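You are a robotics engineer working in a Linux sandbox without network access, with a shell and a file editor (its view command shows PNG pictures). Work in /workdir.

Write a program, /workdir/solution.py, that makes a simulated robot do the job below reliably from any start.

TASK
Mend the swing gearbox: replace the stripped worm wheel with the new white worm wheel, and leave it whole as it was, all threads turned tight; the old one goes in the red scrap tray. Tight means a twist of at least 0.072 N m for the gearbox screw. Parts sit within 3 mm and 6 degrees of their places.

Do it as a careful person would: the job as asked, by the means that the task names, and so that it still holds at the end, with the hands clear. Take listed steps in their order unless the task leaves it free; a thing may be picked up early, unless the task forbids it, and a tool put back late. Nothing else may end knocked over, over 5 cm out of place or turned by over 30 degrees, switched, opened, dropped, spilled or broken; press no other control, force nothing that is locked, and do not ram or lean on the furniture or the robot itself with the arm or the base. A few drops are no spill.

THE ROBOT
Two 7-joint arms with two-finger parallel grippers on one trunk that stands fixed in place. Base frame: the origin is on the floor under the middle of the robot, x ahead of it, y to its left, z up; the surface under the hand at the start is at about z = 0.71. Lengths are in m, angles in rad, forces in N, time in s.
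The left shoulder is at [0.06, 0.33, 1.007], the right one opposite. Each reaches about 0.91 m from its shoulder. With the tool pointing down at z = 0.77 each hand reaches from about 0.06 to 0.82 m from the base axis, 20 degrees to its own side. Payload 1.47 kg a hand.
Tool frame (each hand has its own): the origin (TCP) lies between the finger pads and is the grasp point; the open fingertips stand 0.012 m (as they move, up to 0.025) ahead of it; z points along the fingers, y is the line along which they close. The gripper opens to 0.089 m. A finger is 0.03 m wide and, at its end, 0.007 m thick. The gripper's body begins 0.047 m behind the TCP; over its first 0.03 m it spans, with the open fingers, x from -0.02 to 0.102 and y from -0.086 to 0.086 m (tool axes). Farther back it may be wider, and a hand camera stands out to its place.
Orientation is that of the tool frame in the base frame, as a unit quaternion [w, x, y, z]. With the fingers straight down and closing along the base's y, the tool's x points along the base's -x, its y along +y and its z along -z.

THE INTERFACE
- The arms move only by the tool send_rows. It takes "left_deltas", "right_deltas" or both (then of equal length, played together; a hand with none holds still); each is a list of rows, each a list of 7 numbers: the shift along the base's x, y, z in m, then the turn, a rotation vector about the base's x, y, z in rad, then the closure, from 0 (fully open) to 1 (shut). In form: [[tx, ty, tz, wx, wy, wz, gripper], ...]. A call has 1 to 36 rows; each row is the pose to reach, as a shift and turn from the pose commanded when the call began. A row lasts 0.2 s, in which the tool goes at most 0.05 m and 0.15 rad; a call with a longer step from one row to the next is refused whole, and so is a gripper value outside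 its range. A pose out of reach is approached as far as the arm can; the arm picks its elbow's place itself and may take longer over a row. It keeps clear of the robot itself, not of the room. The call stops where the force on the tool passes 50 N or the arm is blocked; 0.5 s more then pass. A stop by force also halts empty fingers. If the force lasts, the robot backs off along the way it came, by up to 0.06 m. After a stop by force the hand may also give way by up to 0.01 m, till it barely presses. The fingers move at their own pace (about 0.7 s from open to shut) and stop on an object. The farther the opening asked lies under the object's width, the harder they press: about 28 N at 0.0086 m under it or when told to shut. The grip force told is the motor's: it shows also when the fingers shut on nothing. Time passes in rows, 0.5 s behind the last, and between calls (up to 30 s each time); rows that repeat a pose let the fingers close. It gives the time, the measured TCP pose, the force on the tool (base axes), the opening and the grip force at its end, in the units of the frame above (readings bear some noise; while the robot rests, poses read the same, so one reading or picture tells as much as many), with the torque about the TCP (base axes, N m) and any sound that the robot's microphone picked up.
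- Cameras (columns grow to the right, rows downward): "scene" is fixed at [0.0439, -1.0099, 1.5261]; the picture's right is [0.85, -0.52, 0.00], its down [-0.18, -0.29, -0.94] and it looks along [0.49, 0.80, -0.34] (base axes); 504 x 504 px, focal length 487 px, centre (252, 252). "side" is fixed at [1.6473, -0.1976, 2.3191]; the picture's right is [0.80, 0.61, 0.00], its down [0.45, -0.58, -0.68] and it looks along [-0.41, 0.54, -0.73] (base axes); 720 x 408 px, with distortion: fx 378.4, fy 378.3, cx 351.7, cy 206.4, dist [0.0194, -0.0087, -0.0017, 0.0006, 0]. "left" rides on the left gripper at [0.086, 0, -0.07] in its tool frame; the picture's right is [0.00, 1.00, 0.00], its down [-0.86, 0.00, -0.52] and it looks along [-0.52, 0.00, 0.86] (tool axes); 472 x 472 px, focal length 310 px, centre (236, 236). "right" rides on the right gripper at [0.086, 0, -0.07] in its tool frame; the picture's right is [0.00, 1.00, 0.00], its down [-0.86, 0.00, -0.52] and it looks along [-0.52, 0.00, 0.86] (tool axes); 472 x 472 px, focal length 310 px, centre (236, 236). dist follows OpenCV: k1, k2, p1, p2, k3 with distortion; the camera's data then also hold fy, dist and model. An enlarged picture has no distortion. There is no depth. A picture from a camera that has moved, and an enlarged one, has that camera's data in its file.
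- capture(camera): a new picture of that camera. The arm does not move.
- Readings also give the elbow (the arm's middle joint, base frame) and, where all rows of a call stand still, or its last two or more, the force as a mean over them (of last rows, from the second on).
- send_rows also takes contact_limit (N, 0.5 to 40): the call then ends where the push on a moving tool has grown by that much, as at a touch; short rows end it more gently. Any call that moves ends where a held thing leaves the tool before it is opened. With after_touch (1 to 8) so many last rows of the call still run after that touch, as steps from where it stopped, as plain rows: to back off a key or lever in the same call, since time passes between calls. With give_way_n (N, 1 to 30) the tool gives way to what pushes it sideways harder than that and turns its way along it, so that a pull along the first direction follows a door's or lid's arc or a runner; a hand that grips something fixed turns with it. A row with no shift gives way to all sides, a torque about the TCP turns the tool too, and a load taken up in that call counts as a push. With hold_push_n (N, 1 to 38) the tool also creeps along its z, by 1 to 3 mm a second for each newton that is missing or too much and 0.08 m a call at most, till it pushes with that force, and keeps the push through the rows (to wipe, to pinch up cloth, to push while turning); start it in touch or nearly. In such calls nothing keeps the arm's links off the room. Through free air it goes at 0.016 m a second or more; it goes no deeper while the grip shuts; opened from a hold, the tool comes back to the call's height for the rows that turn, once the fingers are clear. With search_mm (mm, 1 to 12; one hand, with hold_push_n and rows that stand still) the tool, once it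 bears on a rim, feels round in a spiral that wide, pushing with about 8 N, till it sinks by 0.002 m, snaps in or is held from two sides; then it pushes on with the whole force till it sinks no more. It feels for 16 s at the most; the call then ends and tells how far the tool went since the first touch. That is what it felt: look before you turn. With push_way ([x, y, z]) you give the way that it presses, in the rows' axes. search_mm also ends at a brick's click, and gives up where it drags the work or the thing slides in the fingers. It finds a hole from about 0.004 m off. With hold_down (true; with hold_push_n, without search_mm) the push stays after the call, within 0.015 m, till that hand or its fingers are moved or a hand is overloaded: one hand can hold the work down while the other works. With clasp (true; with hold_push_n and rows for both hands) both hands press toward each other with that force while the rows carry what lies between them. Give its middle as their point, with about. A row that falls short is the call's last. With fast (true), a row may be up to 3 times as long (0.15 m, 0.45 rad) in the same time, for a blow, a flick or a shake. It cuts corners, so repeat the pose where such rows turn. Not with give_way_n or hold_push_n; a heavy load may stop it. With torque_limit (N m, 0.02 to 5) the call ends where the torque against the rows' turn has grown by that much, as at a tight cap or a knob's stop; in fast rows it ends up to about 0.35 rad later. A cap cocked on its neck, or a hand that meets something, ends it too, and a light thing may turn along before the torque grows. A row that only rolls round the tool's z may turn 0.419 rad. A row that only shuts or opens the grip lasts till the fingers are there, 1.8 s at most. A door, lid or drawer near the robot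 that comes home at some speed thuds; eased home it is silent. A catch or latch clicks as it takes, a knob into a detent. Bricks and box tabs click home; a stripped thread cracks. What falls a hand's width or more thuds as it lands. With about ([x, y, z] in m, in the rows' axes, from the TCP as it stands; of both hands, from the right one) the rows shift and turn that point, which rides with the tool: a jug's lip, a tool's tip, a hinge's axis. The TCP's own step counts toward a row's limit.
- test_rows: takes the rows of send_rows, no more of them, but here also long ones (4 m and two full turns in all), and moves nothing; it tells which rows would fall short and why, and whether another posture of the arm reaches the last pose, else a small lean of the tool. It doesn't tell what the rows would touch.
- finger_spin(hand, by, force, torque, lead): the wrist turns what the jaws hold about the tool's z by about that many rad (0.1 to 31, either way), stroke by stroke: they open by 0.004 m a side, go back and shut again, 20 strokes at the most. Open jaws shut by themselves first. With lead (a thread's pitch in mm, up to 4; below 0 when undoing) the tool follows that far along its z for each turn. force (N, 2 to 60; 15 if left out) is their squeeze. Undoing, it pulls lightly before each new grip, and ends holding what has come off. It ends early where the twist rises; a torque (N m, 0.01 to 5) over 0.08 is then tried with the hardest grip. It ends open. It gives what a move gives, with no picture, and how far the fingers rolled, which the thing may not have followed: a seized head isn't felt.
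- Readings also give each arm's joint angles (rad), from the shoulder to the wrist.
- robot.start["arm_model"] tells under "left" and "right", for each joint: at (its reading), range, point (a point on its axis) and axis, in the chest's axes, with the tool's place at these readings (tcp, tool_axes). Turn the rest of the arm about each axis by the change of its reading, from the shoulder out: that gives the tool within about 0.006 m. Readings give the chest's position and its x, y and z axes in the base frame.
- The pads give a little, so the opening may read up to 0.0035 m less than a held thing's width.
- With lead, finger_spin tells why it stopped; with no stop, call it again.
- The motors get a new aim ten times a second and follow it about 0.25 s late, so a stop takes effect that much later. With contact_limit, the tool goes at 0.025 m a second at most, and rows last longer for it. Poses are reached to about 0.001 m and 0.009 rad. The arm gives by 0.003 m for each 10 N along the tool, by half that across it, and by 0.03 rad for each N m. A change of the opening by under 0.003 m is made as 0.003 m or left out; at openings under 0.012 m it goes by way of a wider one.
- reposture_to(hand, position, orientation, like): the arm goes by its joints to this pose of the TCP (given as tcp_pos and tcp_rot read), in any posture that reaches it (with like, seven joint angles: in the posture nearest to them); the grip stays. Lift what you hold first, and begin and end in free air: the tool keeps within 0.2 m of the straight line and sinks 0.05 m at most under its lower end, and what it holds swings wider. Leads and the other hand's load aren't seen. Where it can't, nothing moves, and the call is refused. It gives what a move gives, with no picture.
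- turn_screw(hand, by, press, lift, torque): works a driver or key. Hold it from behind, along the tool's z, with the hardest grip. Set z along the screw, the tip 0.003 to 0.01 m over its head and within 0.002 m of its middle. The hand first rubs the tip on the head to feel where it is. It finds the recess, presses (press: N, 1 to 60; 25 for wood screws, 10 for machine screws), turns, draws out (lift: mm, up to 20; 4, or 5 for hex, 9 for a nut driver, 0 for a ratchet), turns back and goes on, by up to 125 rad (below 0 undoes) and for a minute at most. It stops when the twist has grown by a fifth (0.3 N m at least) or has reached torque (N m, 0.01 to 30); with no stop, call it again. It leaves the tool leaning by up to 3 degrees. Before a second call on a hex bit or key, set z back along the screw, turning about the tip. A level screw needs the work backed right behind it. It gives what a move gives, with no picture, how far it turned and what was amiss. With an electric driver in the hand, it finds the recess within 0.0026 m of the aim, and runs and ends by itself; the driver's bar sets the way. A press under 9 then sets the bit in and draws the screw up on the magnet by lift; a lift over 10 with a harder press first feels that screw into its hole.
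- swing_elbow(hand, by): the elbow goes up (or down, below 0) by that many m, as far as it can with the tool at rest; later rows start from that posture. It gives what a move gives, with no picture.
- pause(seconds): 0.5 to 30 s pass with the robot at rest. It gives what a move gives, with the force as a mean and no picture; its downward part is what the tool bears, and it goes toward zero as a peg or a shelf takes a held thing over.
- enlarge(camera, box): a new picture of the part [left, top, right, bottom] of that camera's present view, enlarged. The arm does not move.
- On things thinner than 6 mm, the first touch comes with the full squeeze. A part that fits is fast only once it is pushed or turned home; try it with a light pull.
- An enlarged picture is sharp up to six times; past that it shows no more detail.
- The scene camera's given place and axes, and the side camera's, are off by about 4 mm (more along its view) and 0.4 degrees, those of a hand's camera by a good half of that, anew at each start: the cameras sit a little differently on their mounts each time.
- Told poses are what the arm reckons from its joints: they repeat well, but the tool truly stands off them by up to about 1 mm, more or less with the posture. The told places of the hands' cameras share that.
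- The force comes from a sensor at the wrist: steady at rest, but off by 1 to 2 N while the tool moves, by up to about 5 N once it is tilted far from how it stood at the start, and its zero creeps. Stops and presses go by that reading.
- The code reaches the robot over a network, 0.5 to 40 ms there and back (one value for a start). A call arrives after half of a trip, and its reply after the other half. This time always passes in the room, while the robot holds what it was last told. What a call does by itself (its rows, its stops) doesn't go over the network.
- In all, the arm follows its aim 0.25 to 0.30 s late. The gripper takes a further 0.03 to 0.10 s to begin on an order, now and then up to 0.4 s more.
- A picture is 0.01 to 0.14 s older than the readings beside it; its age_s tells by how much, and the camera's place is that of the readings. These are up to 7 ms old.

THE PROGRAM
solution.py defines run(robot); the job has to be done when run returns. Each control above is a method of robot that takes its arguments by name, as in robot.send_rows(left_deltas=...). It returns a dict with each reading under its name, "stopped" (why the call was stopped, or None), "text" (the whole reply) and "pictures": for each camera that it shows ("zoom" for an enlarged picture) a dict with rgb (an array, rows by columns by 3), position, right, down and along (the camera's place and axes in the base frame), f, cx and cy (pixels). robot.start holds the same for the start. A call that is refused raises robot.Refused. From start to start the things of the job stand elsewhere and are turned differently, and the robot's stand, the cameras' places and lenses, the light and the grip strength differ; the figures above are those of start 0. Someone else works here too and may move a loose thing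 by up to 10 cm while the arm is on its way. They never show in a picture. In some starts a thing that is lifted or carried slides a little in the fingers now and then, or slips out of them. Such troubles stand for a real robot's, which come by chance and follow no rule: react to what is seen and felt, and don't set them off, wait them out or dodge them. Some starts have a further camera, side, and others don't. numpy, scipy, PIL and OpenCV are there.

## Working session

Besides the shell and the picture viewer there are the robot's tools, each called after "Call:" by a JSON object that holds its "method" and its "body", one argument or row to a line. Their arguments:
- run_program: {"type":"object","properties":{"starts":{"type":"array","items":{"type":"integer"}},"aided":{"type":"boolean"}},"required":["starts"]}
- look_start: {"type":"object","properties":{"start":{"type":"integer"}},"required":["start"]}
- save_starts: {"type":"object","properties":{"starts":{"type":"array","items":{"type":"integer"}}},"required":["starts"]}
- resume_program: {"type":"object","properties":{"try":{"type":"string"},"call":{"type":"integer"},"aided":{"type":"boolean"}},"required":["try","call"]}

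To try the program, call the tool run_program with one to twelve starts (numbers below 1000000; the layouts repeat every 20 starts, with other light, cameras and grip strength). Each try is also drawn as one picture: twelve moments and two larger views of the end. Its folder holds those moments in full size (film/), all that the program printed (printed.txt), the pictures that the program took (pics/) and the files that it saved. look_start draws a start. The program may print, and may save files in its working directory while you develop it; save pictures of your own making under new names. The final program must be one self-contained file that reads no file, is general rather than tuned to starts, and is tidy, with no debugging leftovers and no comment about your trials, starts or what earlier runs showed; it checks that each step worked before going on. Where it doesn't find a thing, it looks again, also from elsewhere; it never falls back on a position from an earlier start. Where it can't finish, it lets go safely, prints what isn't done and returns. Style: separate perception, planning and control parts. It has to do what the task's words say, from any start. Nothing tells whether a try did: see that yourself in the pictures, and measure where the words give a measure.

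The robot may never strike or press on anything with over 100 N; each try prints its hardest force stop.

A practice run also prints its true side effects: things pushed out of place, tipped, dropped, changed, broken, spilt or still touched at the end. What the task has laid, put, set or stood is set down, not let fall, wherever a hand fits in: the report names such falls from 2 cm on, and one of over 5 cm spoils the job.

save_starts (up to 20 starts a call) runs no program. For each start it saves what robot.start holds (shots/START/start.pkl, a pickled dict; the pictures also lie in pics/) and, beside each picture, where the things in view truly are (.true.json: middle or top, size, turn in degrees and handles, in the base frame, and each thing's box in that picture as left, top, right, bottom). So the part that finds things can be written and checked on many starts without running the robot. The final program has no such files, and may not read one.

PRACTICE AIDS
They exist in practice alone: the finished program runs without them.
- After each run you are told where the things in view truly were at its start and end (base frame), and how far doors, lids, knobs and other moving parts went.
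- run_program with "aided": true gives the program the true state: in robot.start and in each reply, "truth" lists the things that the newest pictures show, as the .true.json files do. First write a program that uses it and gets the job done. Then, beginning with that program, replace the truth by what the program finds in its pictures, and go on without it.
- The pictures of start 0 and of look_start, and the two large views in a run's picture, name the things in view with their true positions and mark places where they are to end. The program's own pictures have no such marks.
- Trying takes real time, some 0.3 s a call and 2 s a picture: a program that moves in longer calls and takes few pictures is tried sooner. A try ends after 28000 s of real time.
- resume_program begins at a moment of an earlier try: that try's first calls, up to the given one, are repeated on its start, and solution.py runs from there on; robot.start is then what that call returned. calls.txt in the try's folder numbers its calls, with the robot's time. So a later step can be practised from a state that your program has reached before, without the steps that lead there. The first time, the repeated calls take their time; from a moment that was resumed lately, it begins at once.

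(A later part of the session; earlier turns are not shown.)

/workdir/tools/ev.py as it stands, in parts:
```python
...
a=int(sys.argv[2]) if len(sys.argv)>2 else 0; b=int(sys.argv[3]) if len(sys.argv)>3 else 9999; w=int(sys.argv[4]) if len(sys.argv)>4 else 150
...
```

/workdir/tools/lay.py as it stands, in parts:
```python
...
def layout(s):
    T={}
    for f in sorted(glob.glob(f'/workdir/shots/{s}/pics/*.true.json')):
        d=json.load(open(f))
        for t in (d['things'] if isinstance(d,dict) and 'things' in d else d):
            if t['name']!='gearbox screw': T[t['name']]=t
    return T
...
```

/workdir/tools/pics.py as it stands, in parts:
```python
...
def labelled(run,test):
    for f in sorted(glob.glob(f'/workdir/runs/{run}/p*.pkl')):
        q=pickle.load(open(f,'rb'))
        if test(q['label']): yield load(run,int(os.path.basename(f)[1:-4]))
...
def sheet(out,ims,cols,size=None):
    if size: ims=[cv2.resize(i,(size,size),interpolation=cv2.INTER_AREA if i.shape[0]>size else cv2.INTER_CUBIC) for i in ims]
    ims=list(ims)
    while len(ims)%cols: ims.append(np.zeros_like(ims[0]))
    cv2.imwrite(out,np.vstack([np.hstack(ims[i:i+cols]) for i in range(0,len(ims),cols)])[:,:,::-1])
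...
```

```bash
cd /workdir && ls runs | tail -30 && ls runs/023_start108 | head -30 && ls runs/023_start108/film && cat tools/lg.py tools/ev.py tools/use.py tools/pics.py tools/lay.py
```

```text
020_start100
020_start101
020_start102
020_start103
020_start104
020_start105
020_start106
020_start107
021_start100
021_start101
021_start102
021_start103
021_start104
021_start105
021_start106
021_start108
021_start109
021_start110
021_start111
021_start112
022_start103
023_start101
023_start106
023_start108
023_start110
023_start111
023_start113
023_start117
023_start118
024_start106
calls.txt
film
film.png
log.txt
p008.pkl
p008.png
p009.pkl
p009.png
p011.pkl
p011.png
p013.pkl
p013.png
p014.pkl
p014.png
p015.pkl
p015.png
p016.pkl
p016.png
p018.pkl
p018.png
p020.pkl
p020.png
p022.pkl
p022.png
p024.pkl
p024.png
p026.pkl
p026.png
p049.pkl
p049.png
00_0s.png
01_37s.png
02_74s.png
03_101s.png
04_153s.png
05_227s.png
06_328s.png
07_452s.png
08_626s.png
09_742s.png
10_879s.png
11_979s.png
import sys,re
# lg.py run first last : compact log view
run=sys.argv[1]; a=int(sys.argv[2]); b=int(sys.argv[3]); w=int(sys.argv[4]) if len(sys.argv)>4 else 170
n=0
for l in open(f'/workdir/runs/{run}/log.txt'):
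    l=l.rstrip()
    m=re.match(r'(\d+) ',l)
    if m: n=int(m.group(1))
    if a<=n<=b and not re.match(r'\d+ (enlarge|capture)',l):
        l=l.replace('send_ ','').replace('contact_limit','cl').replace('out of reach, approached as far as the arm can','OOR'); l=re.sub(r'stops so far: \d+( \| )?','',l); l=re.sub(r'head pan[^|]*','',l)
        print(l[:w])
import sys,re
# ev.py run [first last w]: notes and unusual events only
a=int(sys.argv[2]) if len(sys.argv)>2 else 0; b=int(sys.argv[3]) if len(sys.argv)>3 else 9999; w=int(sys.argv[4]) if len(sys.argv)>4 else 150
n=0;t=0;where=''
for l in open(f'/workdir/runs/{sys.argv[1]}/log.txt'):
    l=l.rstrip(); m=re.match(r'(\d+) (\d+)?',l)
    if m: n=int(m.group(1)); t=m.group(2) or t
    if l.startswith('>>'): where=l[3:].replace('traced>','')
    if not a<=n<=b: continue
    l=l.replace('send_ ','').replace('contact_limit','cl').replace('out of reach, approached as far as the arm can','OOR'); l=re.sub(r'stops so far: \d+( \| )?','',l)
    if l.startswith('##'):
        if not re.search('nest|cutters|leaflet|wire|cloth|rotor|gear scrap',l): print(n,t,'' if 'truth' in l else where[-28:],l[2:w])
    elif re.search(r'OOR|heard|leant|left the tool|blocked|turn_|passed|search',l) and m: print(l[:w+60])
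import sys; sys.path.insert(0,'/workdir/tools')
from pics import *
for f in ('a_head','b_sight','c_plan'): exec(open(f'/workdir/src/{f}.py').read())
np.set_printoptions(precision=2,suppress=True,linewidth=170)
NAMES={'knob':'cream pull knob','cover':'black gearbox cover','collar':'brass clutch collar','stripped wheel':'stripped worm wheel','white wheel':'white worm wheel'}
PARTS={p.name:p for p in (KNOB,COVER,COLLAR,OLD_WHEEL,NEW_WHEEL)}
def start(s): return pickle.load(open(f'/workdir/shots/{s}/start.pkl','rb'))
def V(q): return View(q,q['gains'],q['mount'])
import pickle,glob,cv2,numpy as np,os
def load(run,n):
    q=pickle.load(open(f'/workdir/runs/{run}/p{n:03d}.pkl','rb')); q['rgb']=cv2.imread(f'/workdir/runs/{run}/p{n:03d}.png')[:,:,::-1].copy(); q['n']=n; q['run']=run; return q
def labelled(run,test):
    for f in sorted(glob.glob(f'/workdir/runs/{run}/p*.pkl')):
        q=pickle.load(open(f,'rb'))
        if test(q['label']): yield load(run,int(os.path.basename(f)[1:-4]))
def T(q,name): return [t for t in (q['truth'] or []) if t['name']==name]
def sheet(out,ims,cols,size=None):
    if size: ims=[cv2.resize(i,(size,size),interpolation=cv2.INTER_AREA if i.shape[0]>size else cv2.INTER_CUBIC) for i in ims]
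    ims=list(ims)
    while len(ims)%cols: ims.append(np.zeros_like(ims[0]))
    cv2.imwrite(out,np.vstack([np.hstack(ims[i:i+cols]) for i in range(0,len(ims),cols)])[:,:,::-1])
def tool(q):
    r,d,a=(np.array(q[k]) for k in('right','down','along'))
    x=-0.8563*d-0.5166*a; z=-0.5166*d+0.8563*a
    return np.array(q['position'])-0.086*x+0.07*z,np.stack([x,r,z],1)
import json,glob,numpy as np
def layout(s):
    T={}
    for f in sorted(glob.glob(f'/workdir/shots/{s}/pics/*.true.json')):
        d=json.load(open(f))
        for t in (d['things'] if isinstance(d,dict) and 'things' in d else d):
            if t['name']!='gearbox screw': T[t['name']]=t
    return T
if __name__=='__main__':
  for s in range(20):
    T=layout(s); g=np.array(T['black gearbox cover']['centre'][:2])
    print(s,g,T['pedestal fan motor']['yaw'],'L %.3f R %.3f'%(np.linalg.norm(g-[.06,.33]),np.linalg.norm(g-[.06,-.33])),'board',T['gear board']['centre'][:2],'tray',T['red scrap tray']['centre'][:2],'wheel',T['white worm wheel']['centre'][:2])
```

View /workdir/start0/pics/000_scene.png

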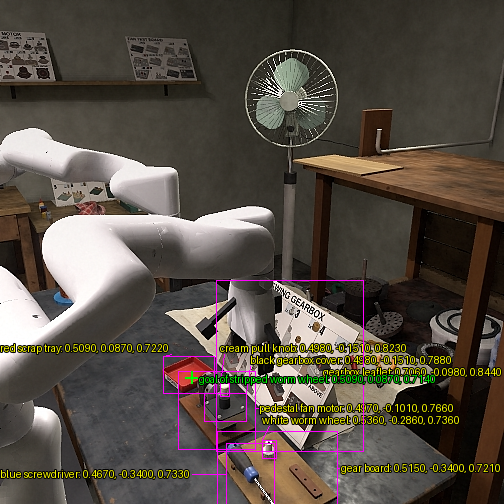

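View /workdir/runs/023_start108/film.png

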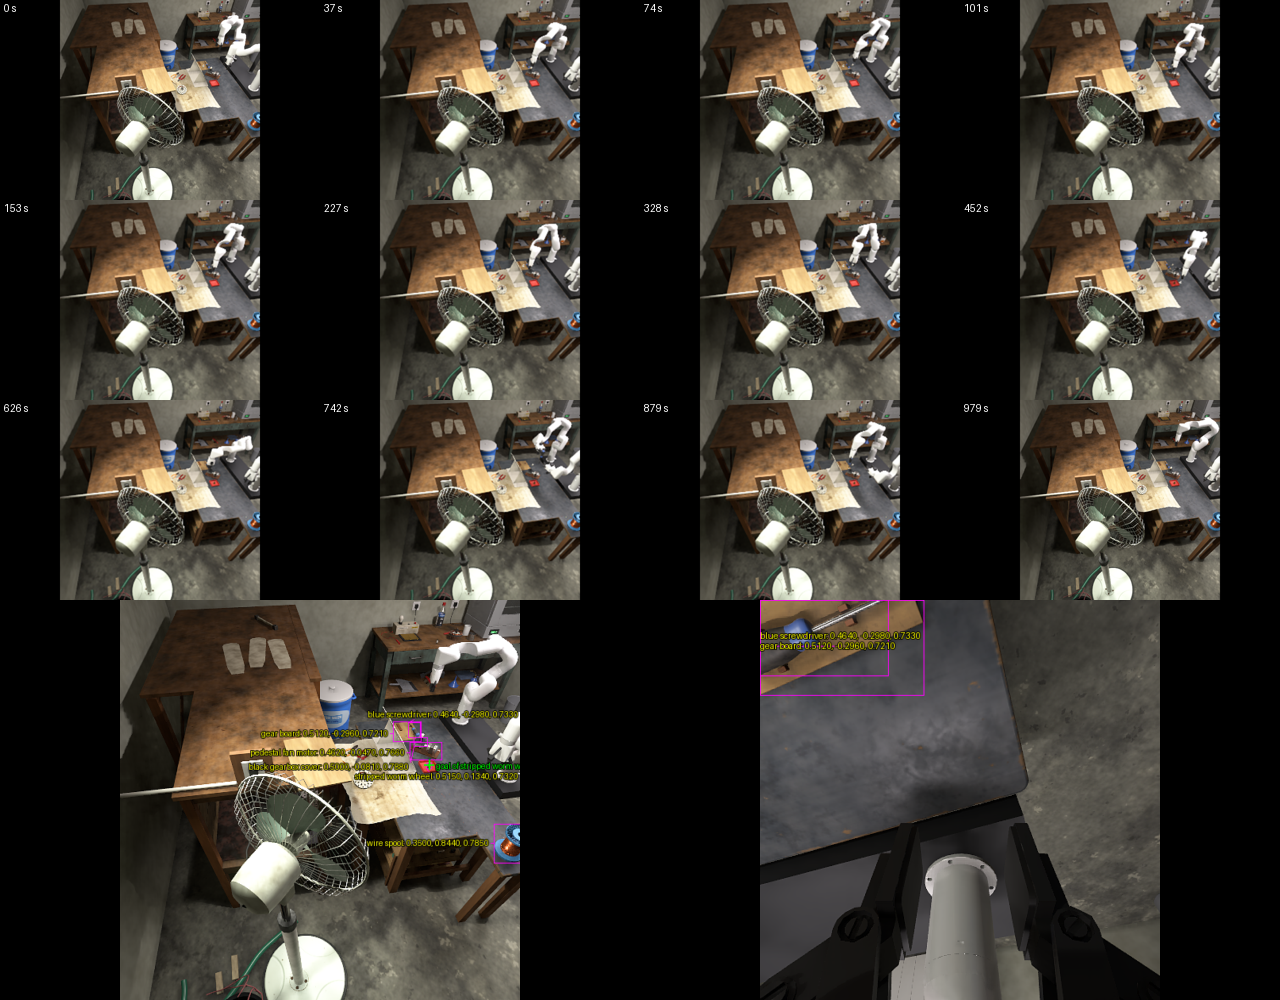

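```bash
cd /workdir && python tools/lay.py && python - <<'E'
import sys; sys.path.insert(0,'tools')
from lay import *
for k,v in layout(0).items(): print(k,v)
E
```

```text
0 [ 0.498 -0.151] -88.0 L 0.651 R 0.473 board [0.515, -0.34] tray [0.509, 0.087] wheel [0.536, -0.286]
1 [ 0.665 -0.005] -90.0 L 0.692 R 0.687 board [0.66, -0.186] tray [0.676, 0.24] wheel [0.717, -0.14]
2 [ 0.528 -0.041] -91.0 L 0.597 R 0.550 board [0.615, -0.24] tray [0.621, 0.181] wheel [0.673, -0.203]
3 [ 0.464 -0.148] -83.0 L 0.626 R 0.443 board [0.612, -0.342] tray [0.612, 0.05] wheel [0.616, -0.312]
4 [ 0.464 -0.101] -97.0 L 0.591 R 0.464 board [0.515, -0.29] tray [0.523, 0.143] wheel [0.53, -0.282]
5 [0.534 0.001] -95.0 L 0.577 R 0.578 board [0.609, -0.205] tray [0.624, 0.239] wheel [0.61, -0.142]
6 [ 0.502 -0.108] -91.0 L 0.622 R 0.495 board [0.515, -0.29] tray [0.525, 0.121] wheel [0.524, -0.291]
7 [ 0.501 -0.05 ] -88.0 L 0.582 R 0.522 board [0.615, -0.24] tray [0.611, 0.193] wheel [0.616, -0.232]
8 [ 0.499 -0.08 ] -42.0 L 0.601 R 0.505 board [0.512, -0.296] tray [0.515, 0.133] wheel [0.529, -0.261]
9 [ 0.472 -0.093] -94.0 L 0.590 R 0.475 board [0.565, -0.29] tray [0.568, 0.138] wheel [0.569, -0.257]
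10 [ 0.472 -0.056] -92.0 L 0.565 R 0.495 board [0.515, -0.24] tray [0.518, 0.199] wheel [0.52, -0.265]
11 [ 0.396 -0.138] -136.0 L 0.576 R 0.387 board [0.515, -0.34] tray [0.514, 0.107] wheel [0.582, -0.362]
12 [ 0.608 -0.104] -92.0 L 0.699 R 0.593 board [0.61, -0.295] tray [0.622, 0.143] wheel [0.667, -0.273]
13 [ 0.459 -0.002] -75.0 L 0.519 R 0.517 board [0.515, -0.19] tray [0.515, 0.23] wheel [0.572, -0.187]
14 [ 0.464 -0.144] -92.0 L 0.623 R 0.445 board [0.515, -0.34] tray [0.515, 0.109] wheel [0.574, -0.318]
15 [ 0.532 -0.049] -92.0 L 0.605 R 0.549 board [0.565, -0.24] tray [0.571, 0.191] wheel [0.62, -0.164]
16 [ 0.576 -0.052] -84.0 L 0.642 R 0.586 board [0.615, -0.24] tray [0.619, 0.181] wheel [0.661, -0.153]
17 [ 0.41  -0.036] -73.0 L 0.506 R 0.457 board [0.565, -0.29] tray [0.568, 0.102] wheel [0.595, -0.282]
18 [ 0.349 -0.039] -136.0 L 0.469 R 0.410 board [0.51, -0.244] tray [0.519, 0.212] wheel [0.587, -0.253]
19 [ 0.461 -0.051] -98.0 L 0.553 R 0.489 board [0.515, -0.24] tray [0.518, 0.206] wheel [0.579, -0.221]
pedestal fan motor {'name': 'pedestal fan motor', 'centre': [0.497, -0.101, 0.766], 'size': [0.2, 0.11, 0.112], 'yaw': -88.0, 'tilt': 0, 'foot_top_z': [0.71, 0.822], 'box': [134, 299, 188, 347]}
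white worm wheel {'name': 'white worm wheel', 'centre': [0.536, -0.286, 0.736], 'size': [0.029, 0.029, 0.036], 'yaw': 135.0, 'tilt': 0, 'foot_top_z': [0.718, 0.754], 'box': [121, 355, 131, 364]}
black gearbox cover {'name': 'black gearbox cover', 'centre': [0.498, -0.151, 0.788], 'size': [0.078, 0.076, 0.031], 'yaw': -88.0, 'tilt': 0, 'foot_top_z': [0.773, 0.804], 'box': [134, 314, 159, 336]}
cream pull knob {'name': 'cream pull knob', 'centre': [0.498, -0.151, 0.823], 'size': [0.022, 0.022, 0.026], 'yaw': -88.0, 'tilt': 0, 'foot_top_z': [0.81, 0.836], 'box': [138, 317, 145, 323]}
gear scrap {'name': 'gear scrap', 'top': [0.509, 0.087, 0.714], 'size': [0.104, 0.104], 'yaw': -80.0}
blue screwdriver {'name': 'blue screwdriver', 'centre': [0.467, -0.34, 0.733], 'size': [0.204, 0.034, 0.031], 'yaw': -90.0, 'tilt': 0, 'foot_top_z': [0.718, 0.749], 'handles': [[0.467, -0.284, 0.733]], 'box': [81, 339, 129, 380]}
gear board {'name': 'gear board', 'centre': [0.515, -0.34, 0.721], 'size': [0.225, 0.16, 0.022], 'yaw': -90.0, 'tilt': 0, 'foot_top_z': [0.71, 0.732], 'box': [76, 336, 147, 405]}
red scrap tray {'name': 'red scrap tray', 'centre': [0.509, 0.087, 0.722], 'size': [0.11, 0.11, 0.025], 'yaw': -80.0, 'tilt': 0, 'foot_top_z': [0.71, 0.735], 'box': [180, 279, 214, 308]}
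gearbox leaflet {'name': 'gearbox leaflet', 'centre': [0.706, -0.098, 0.844], 'size': [0.42, 0.193, 0.265], 'yaw': -90.0, 'tilt': 0, 'foot_top_z': [0.711, 0.976], 'box': [125, 291, 244, 408]}
copper wire {'name': 'copper wire', 'centre': [0.63, 0.333, 0.718], 'corners': [[0.967, 0.082, 0.748], [0.35, 0.745, 0.754], [0.35, 0.745, 0.754], [0.923, 0.067, 0.711]], 'top_z': 0.778, 'box': [230, 196, 279, 354]}
```

```bash
cd /workdir && grep -n "^>>" runs/023_start101/log.txt | grep -n -i "pick_up>locate_driver\|hand_to_left" | head; python tools/ev.py 023_start101 300 420 | tail -40; python - <<'E'
import sys; sys.path.insert(0,'tools')
from pics import *
ims=[q for q in labelled('023_start108',lambda l: 'locate_driver' in l or 'hand_to_left' in l or 'take_from_left' in l or 'lay_down' in l)]
print([(q['n'],q['label']) for q in ims])
sheet('tmp/a.png',[q['rgb'] for q in ims][:8],4,400)
E
```

```text
302:855:>> tighten>fetch>pick_up>locate_driver>travel
303:857:>> tighten>fetch>pick_up>locate_driver
308:868:>> tighten>fetch>hand_to_left>travel
309:870:>> tighten>fetch>hand_to_left
322:905:>> tighten>fetch>pick_up>locate_driver>travel
323:907:>> tighten>fetch>pick_up>locate_driver
324:910:>> tighten>fetch>pick_up>locate_driver>search_driver>search>travel
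325:912:>> tighten>fetch>pick_up>locate_driver>search_driver>search
326:915:>> tighten>fetch>pick_up>locate_driver>search_driver>search>travel
327:917:>> tighten>fetch>pick_up>locate_driver>search_driver>search
305 605   truth black gearbox cover [0.662, -0.054, 0.892] -92.0 0
305 605   truth screws [0.631, -0.084, 0.876] 0 [0.632, -0.024, 0.877] 0 [0.693, -0.085, 0.877] 0
305 605 inspect>sight_gearbox[cover]  find_pattern [ 0.6628 -0.0059] 1.5585 sc [2.16 2.12.01] off [0. 0. 0.]
307 606   truth black gearbox cover [0.662, -0.005, 0.856] -92.0 0
307 606   truth screws [0.631, -0.035, 0.841] 0 [0.632, 0.025, 0.841] 0 [0.693, -0.036, 0.841] 0
307 606 unt>put_on>check_hold[cover]  find_part [(([ 0.6615, -0.0061,0.8714]), 1.3754528760910034)]
310 612 t_on>slide_down>touch[cover]  slide_down True
314 617   truth black gearbox cover [0.663, -0.005, 0.79] -92.0 1
314 617   truth screws [0.629, -0.035, 0.779] 31 [0.632, 0.025, 0.778] 0 [0.693, -0.036, 0.778] 0
314 617 mount_cover>sight_gearbox  find_pattern [ 0.6599 -0.0081] 1.4781 sc [1.16 0.82 0.25] off [0.1 0.2 2.7]
324 634   truth screws [0.632, 0.025, 0.778] 0 [0.633, -0.033, 0.777] 29 [0.693, -0.036, 0.778] 0
324 634 mount_cover>sight_gearbox  find_pattern [ 0.6625 -0.0056] 1.5503 sc [1.18 0.17 1.09] off [0.2 0.5 0.2]
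334 650   truth screws [0.631, -0.035, 0.778] 0 [0.632, 0.025, 0.778] 0 [0.693, -0.036, 0.778] 0
334 650 mount_cover>sight_gearbox  find_pattern [ 0.6624 -0.0059] 1.5564 sc [1.21.19 1.1 ] off [0.1 0.0.1]
334 650 mount_cover>sight_gearbox  STEP 10 after call 334
336 652 n>spin>inspect>sight_gearbox  find_pattern [ 0.6625 -0.0059] 1.5544 sc [1.17 1.23 1.11] off [0. 0. 0.]
352 714 run_down>spin  spin ((0, -1, 8), ([0., 5., 5.]))
354 717   truth screws [0.631, -0.036, 0.778] 0 [0.632, 0.024, 0.773] 0 [0.693, -0.036, 0.778] 0
354 717 n>spin>inspect>sight_gearbox  find_pattern [ 0.6625 -0.0061] 1.5574 sc [1.13 1.16 1.11] off [0.1 0.1 0.2]
370 777 run_down>spin  spin ((1, -1, 8), ([0. , 0.3, 5. ]))
372 780   truth screws [0.631, -0.036, 0.773] 0 [0.632, 0.024, 0.773] 0 [0.693, -0.037, 0.778] 0
372 780 n>spin>inspect>sight_gearbox  find_pattern [ 0.6621 -0.0065] 1.5585 sc [1.15 1.15 1.15] off [0. 0. 0.]
388 841 run_down>spin  spin ((2, -1, 8), ([0. , 0.3, 0.1]))
388 841 run_down>spin  STEP 11 after call 388
393 854   truth black gearbox cover [0.662, -0.007, 0.788] -90.0 0
393 854   truth screws [0.631, -0.036, 0.773] 0 [0.632, 0.024, 0.773] 0 [0.693, -0.037, 0.773] 0
393 854 ighten>inspect>sight_gearbox  find_pattern [ 0.662-0.0072] 1.5555 sc [1.15 1.13 1.13] off [0.2 0.1 0.1]
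397 865 >fetch>pick_up>locate_driver  find_driver Driver(butt=([ 0.6087, -0.0823]), direction=-1.5463020151571152)
403 880 r 0.3999 -0.092 1.0679 h-1.536 F 0.4 0.7 -0.9 Tz 0.06 o 0.0 J 1.1 1.3 0.89 n=13 heard: thud | stopped in row 13 (right hand): the held thing left the tool; the commanded pose is now the measured one
403 880 tighten>fetch>hand_to_left  TROUBLE what the right hand held has slipped from it
404 880   truth blue screwdriver [0.36, -0.04, 0.784] -61.0 65
405 880   truth blue screwdriver [0.353, -0.028, 0.766] -60.0 61
406 881 l 0.4 0.0802 0.9995 h0.000 F 1.6 -0.1 0.8 Tz -0.24 o 0.06 J -0.2 1.6 0.6 n=3 heard: thud, thud
418 900 ighten>inspect>sight_gearbox  find_pattern [ 0.6622 -0.0066] 1.5564 sc [1.16 1.16 1.14] off [0.1 0.0.1]
[(300, 'tighten>fetch>pick_up>locate_driver'), (307, 'tighten>fetch>hand_to_left'), (316, 'tighten>fetch>take_from_left'), (372, 'put_back>put_down>hand_to_left'), (381, 'put_back>put_down>take_from_left'), (384, 'put_back>put_down>lay_down'), (389, 'put_back>locate_driver')]
```

View /workdir/tmp/a.png

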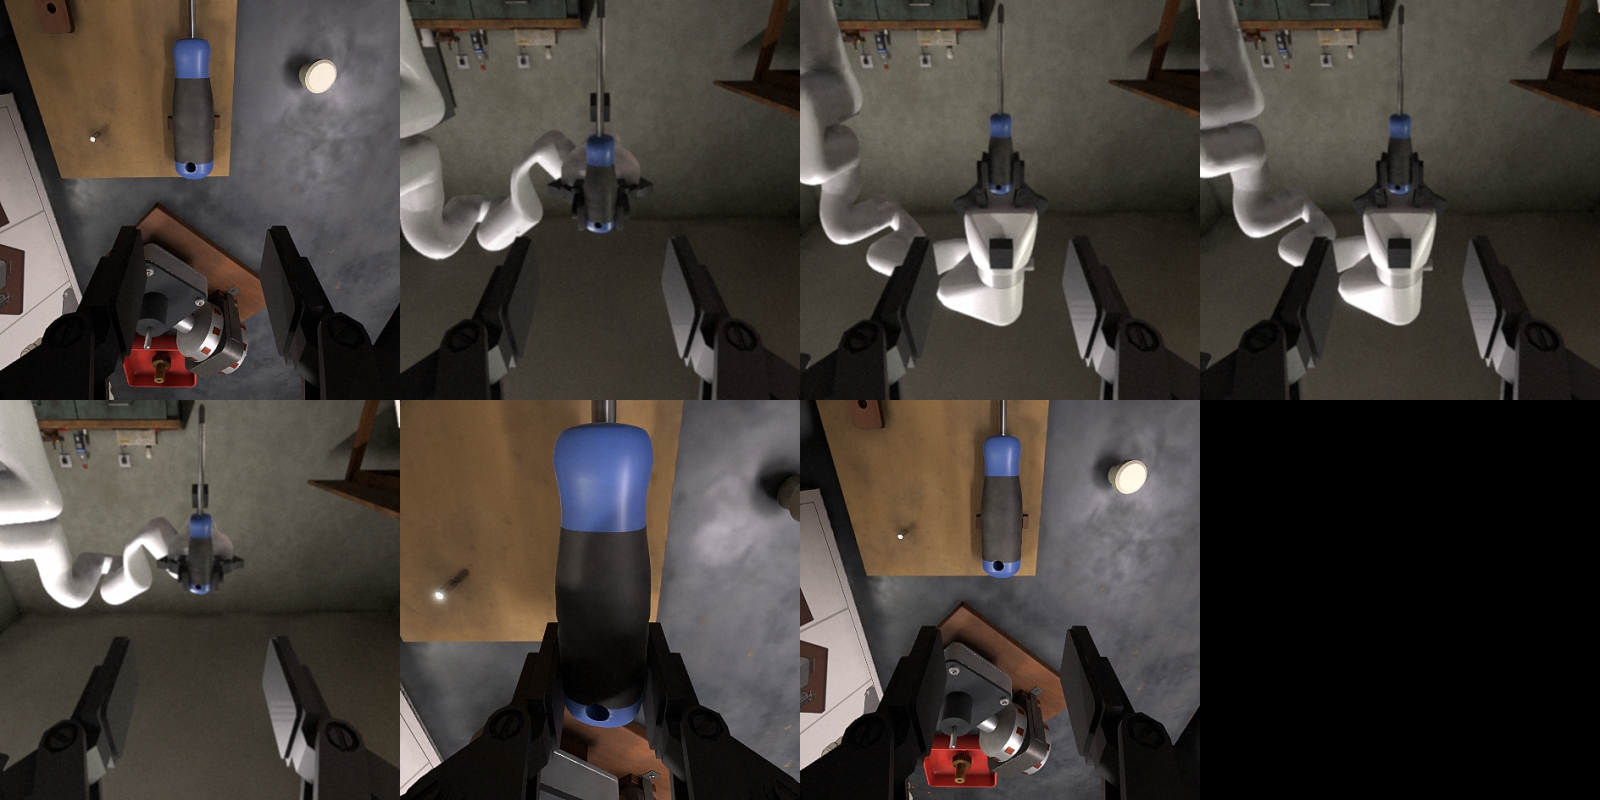

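```bash
cd /workdir && python tools/lg.py 023_start101 396 406 220; python tools/lg.py 023_start108 299 320 200
```

```text
396 865 r 0.6032 -0.1085 0.8768 h-1.576 F 0.4 0.2 -0.4 Tz 0.0 o 0.052 J 0.6 0.1 1.88 n=12
>> tighten>fetch>pick_up>locate_driver
## find_driver Driver(butt=([ 0.6087, -0.0823]), direction=-1.5463020151571152)
>> tighten>fetch>pick_up
398 867 r 0.6095 -0.1044 0.7864 h-1.548 F 0.2 0.3 -0.7 Tz 0.0 o 0.052 J 0.6 0.2 1.83 n=3
>> tighten>fetch>pick_up>touch
399 870 r 0.6095 -0.1044 0.7464 h-1.545 F 0.5 0.4 -0.6 Tz -0.01 o 0.052 J 0.6 0.2 1.82 n=8 cl=4
>> tighten>fetch>pick_up>grip>stay
400 872 r 0.6094 -0.1041 0.7465 h-1.545 F 0.9 0.1 -0.5 Tz 0.01 o 0.0332 J 0.6 0.2 1.83 n=3
>> tighten>fetch>pick_up>rise
401 874 r 0.6093 -0.1053 0.7864 h-1.545 F 0.5 0.2 -1.6 Tz -0.01 o 0.0332 J 0.6 0.2 1.83 n=5
>> tighten>fetch>hand_to_left>travel
402 877 r 0.4194 -0.2698 0.949 h-1.574 F 0.7 0.5 -1.4 Tz 0.0 o 0.0332 J 0.5 -0.1 1.84 n=12
>> tighten>fetch>hand_to_left
403 880 r 0.3999 -0.092 1.0679 h-1.536 F 0.4 0.7 -0.9 Tz 0.06 o 0.0 J 1.1 1.3 0.89 n=13 heard: thud | stopped in row 13 (right hand): the held thing left the tool; the commanded pose is now the measured one
## TROUBLE what the right hand held has slipped from it
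>>
## truth blue screwdriver [0.36, -0.04, 0.784] -61.0 65
## truth blue screwdriver [0.353, -0.028, 0.766] -60.0 61
>> let_go>stay
406 881 l 0.4 0.0802 0.9995 h0.000 F 1.6 -0.1 0.8 Tz -0.24 o 0.06 J -0.2 1.6 0.6 n=3 heard: thud, thud
299 729 r 0.4552 -0.2163 0.8766 h-1.564 F 0.5 0.1 -0.1 Tz 0.02 o 0.052 J 0.1 0.0 1.83 n=10
>> tighten>fetch>pick_up>locate_driver
## find_driver Driver(butt=([ 0.4613, -0.1931]), direction=-1.5522194174577475)
>> tighten>fetch>pick_up
301 731 r 0.4619 -0.2151 0.7865 h-1.554 F 0.3 0.3 -0.1 Tz 0.02 o 0.052 J 0.1 -0.1 1.88 n=3
>> tighten>fetch>pick_up>touch
302 734 r 0.4616 -0.2151 0.7467 h-1.554 F 0.4 0.2 -0.1 Tz 0.02 o 0.052 J 0.1 -0.1 1.92 n=8 cl=4
>> tighten>fetch>pick_up>grip>stay
303 735 r 0.4616 -0.2151 0.7468 h-1.554 F 0.6 0.1 0.1 Tz 0.03 o 0.0331 J 0.1 -0.1 1.92 n=3
>> tighten>fetch>pick_up>rise
304 737 r 0.4613 -0.2154 0.7865 h-1.554 F 0.6 0.3 -1.2 Tz 0.01 o 0.0331 J 0.1 -0.1 1.87 n=4
>> tighten>fetch>hand_to_left>travel
305 739 r 0.42 -0.2701 0.9502 h-1.568 F 0.3 0.0 -1.0 Tz 0.02 o 0.0331 J -0.0 0.1 1.68 n=7
>> tighten>fetch>hand_to_left
306 742 r 0.3994 -0.0922 1.0685 h-1.542 F -0.2 1.2 -0.6 Tz -0.02 o 0.0331 J 0.3 1.5 0.85 n=13
## truth blue screwdriver [0.4, -0.084, 0.985] -80.0 86
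308 743 l 0.4005 -0.02 0.9998 h-1.572 F -0.2 0.0 -0.2 Tz 0.04 o 0.0596 J -0.1 1.8 0.58 n=3
>> tighten>fetch>hand_to_left>touch
309 747 l 0.4005 -0.0722 1.0004 h-1.572 F -0.3 -0.1 -0.4 Tz 0.06 o 0.0596 J 0.0 2.0 0.56 n=9 cl=4
>> tighten>fetch>hand_to_left>grip>stay
310 748 l 0.4005 -0.0721 1.0003 h-0.785 F -0.3 -0.3 -0.1 Tz 0.19 o 0.0275 J 0.0 2.0 0.56 n=3
311 750 r 0.3994 -0.0926 1.0685 h-1.503 F -0.3 1.3 0.0 Tz -0.04 o 0.0553 J 0.3 1.5 0.84 n=3
>> tighten>fetch>take_from_left
312 753 r 0.4005 -0.08 1.0603 h-1.574 F 0.6 0.1 -0.1 Tz 0.02 o 0.0553 J 0.1 0.1 2.13 n=13
>> tighten>fetch>take_from_left>grip>stay
313 755 r 0.4 -0.08 1.06 h-1.574 F -0.5 -0.2 1.7 Tz 0.02 o 0.0337 J 0.1 0.1 2.13 n=3
>> tighten>fetch>take_from_left>withdraw_left>grip>stay
314 756 l 0.4003 -0.0719 1.0005 h0.000 F 0.0 0.0 -0.2 Tz 0.0 o 0.0605 J 0.0 2.0 0.56 n=3
>> tighten>fetch>take_from_left>withdraw_left
315 758 l 0.3994 0.1603 0.9999 h0.000 F 0.2 -0.5 -0.5 Tz -0.02 o 0.0605 J -0.3 1.4 0.59 n=6
>> tighten>fetch>take_from_left
>> tighten>tighten>aim_at>measure_tip>travel
317 762 r 0.4987 -0.293 0.9236 h1.955 F 0.6 0.2 -0.1 Tz 0.03 o 0.0337 J 0.2 -0.0 -1.87 n=17
>> tighten>tighten>aim_at>measure_tip>touch
318 765 r 0.4982 -0.2925 0.896 h1.955 F 0.3 0.2 0.2 Tz 0.03 o 0.0337 J 0.2 0.0 -1.87 n=8 cl=2 stopped in row 5 (right hand): touch
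>> tighten>tighten>aim_at>measure_tip
319 766 r 0.4907 -0.274 0.956 h1.955 F 0.6 0.1 -0.1 Tz 0.02 o 0.0337 J 0.3 -0.0 -1.81 n=3
## truth blue screwdriver [0.488, -0.27, 0.88] 122.0 86
## find_tip [246 193]
## measure_tip [ 0.0006 -0.001 0.1785]
>> tighten>tighten>aim_at>bring_tip
```

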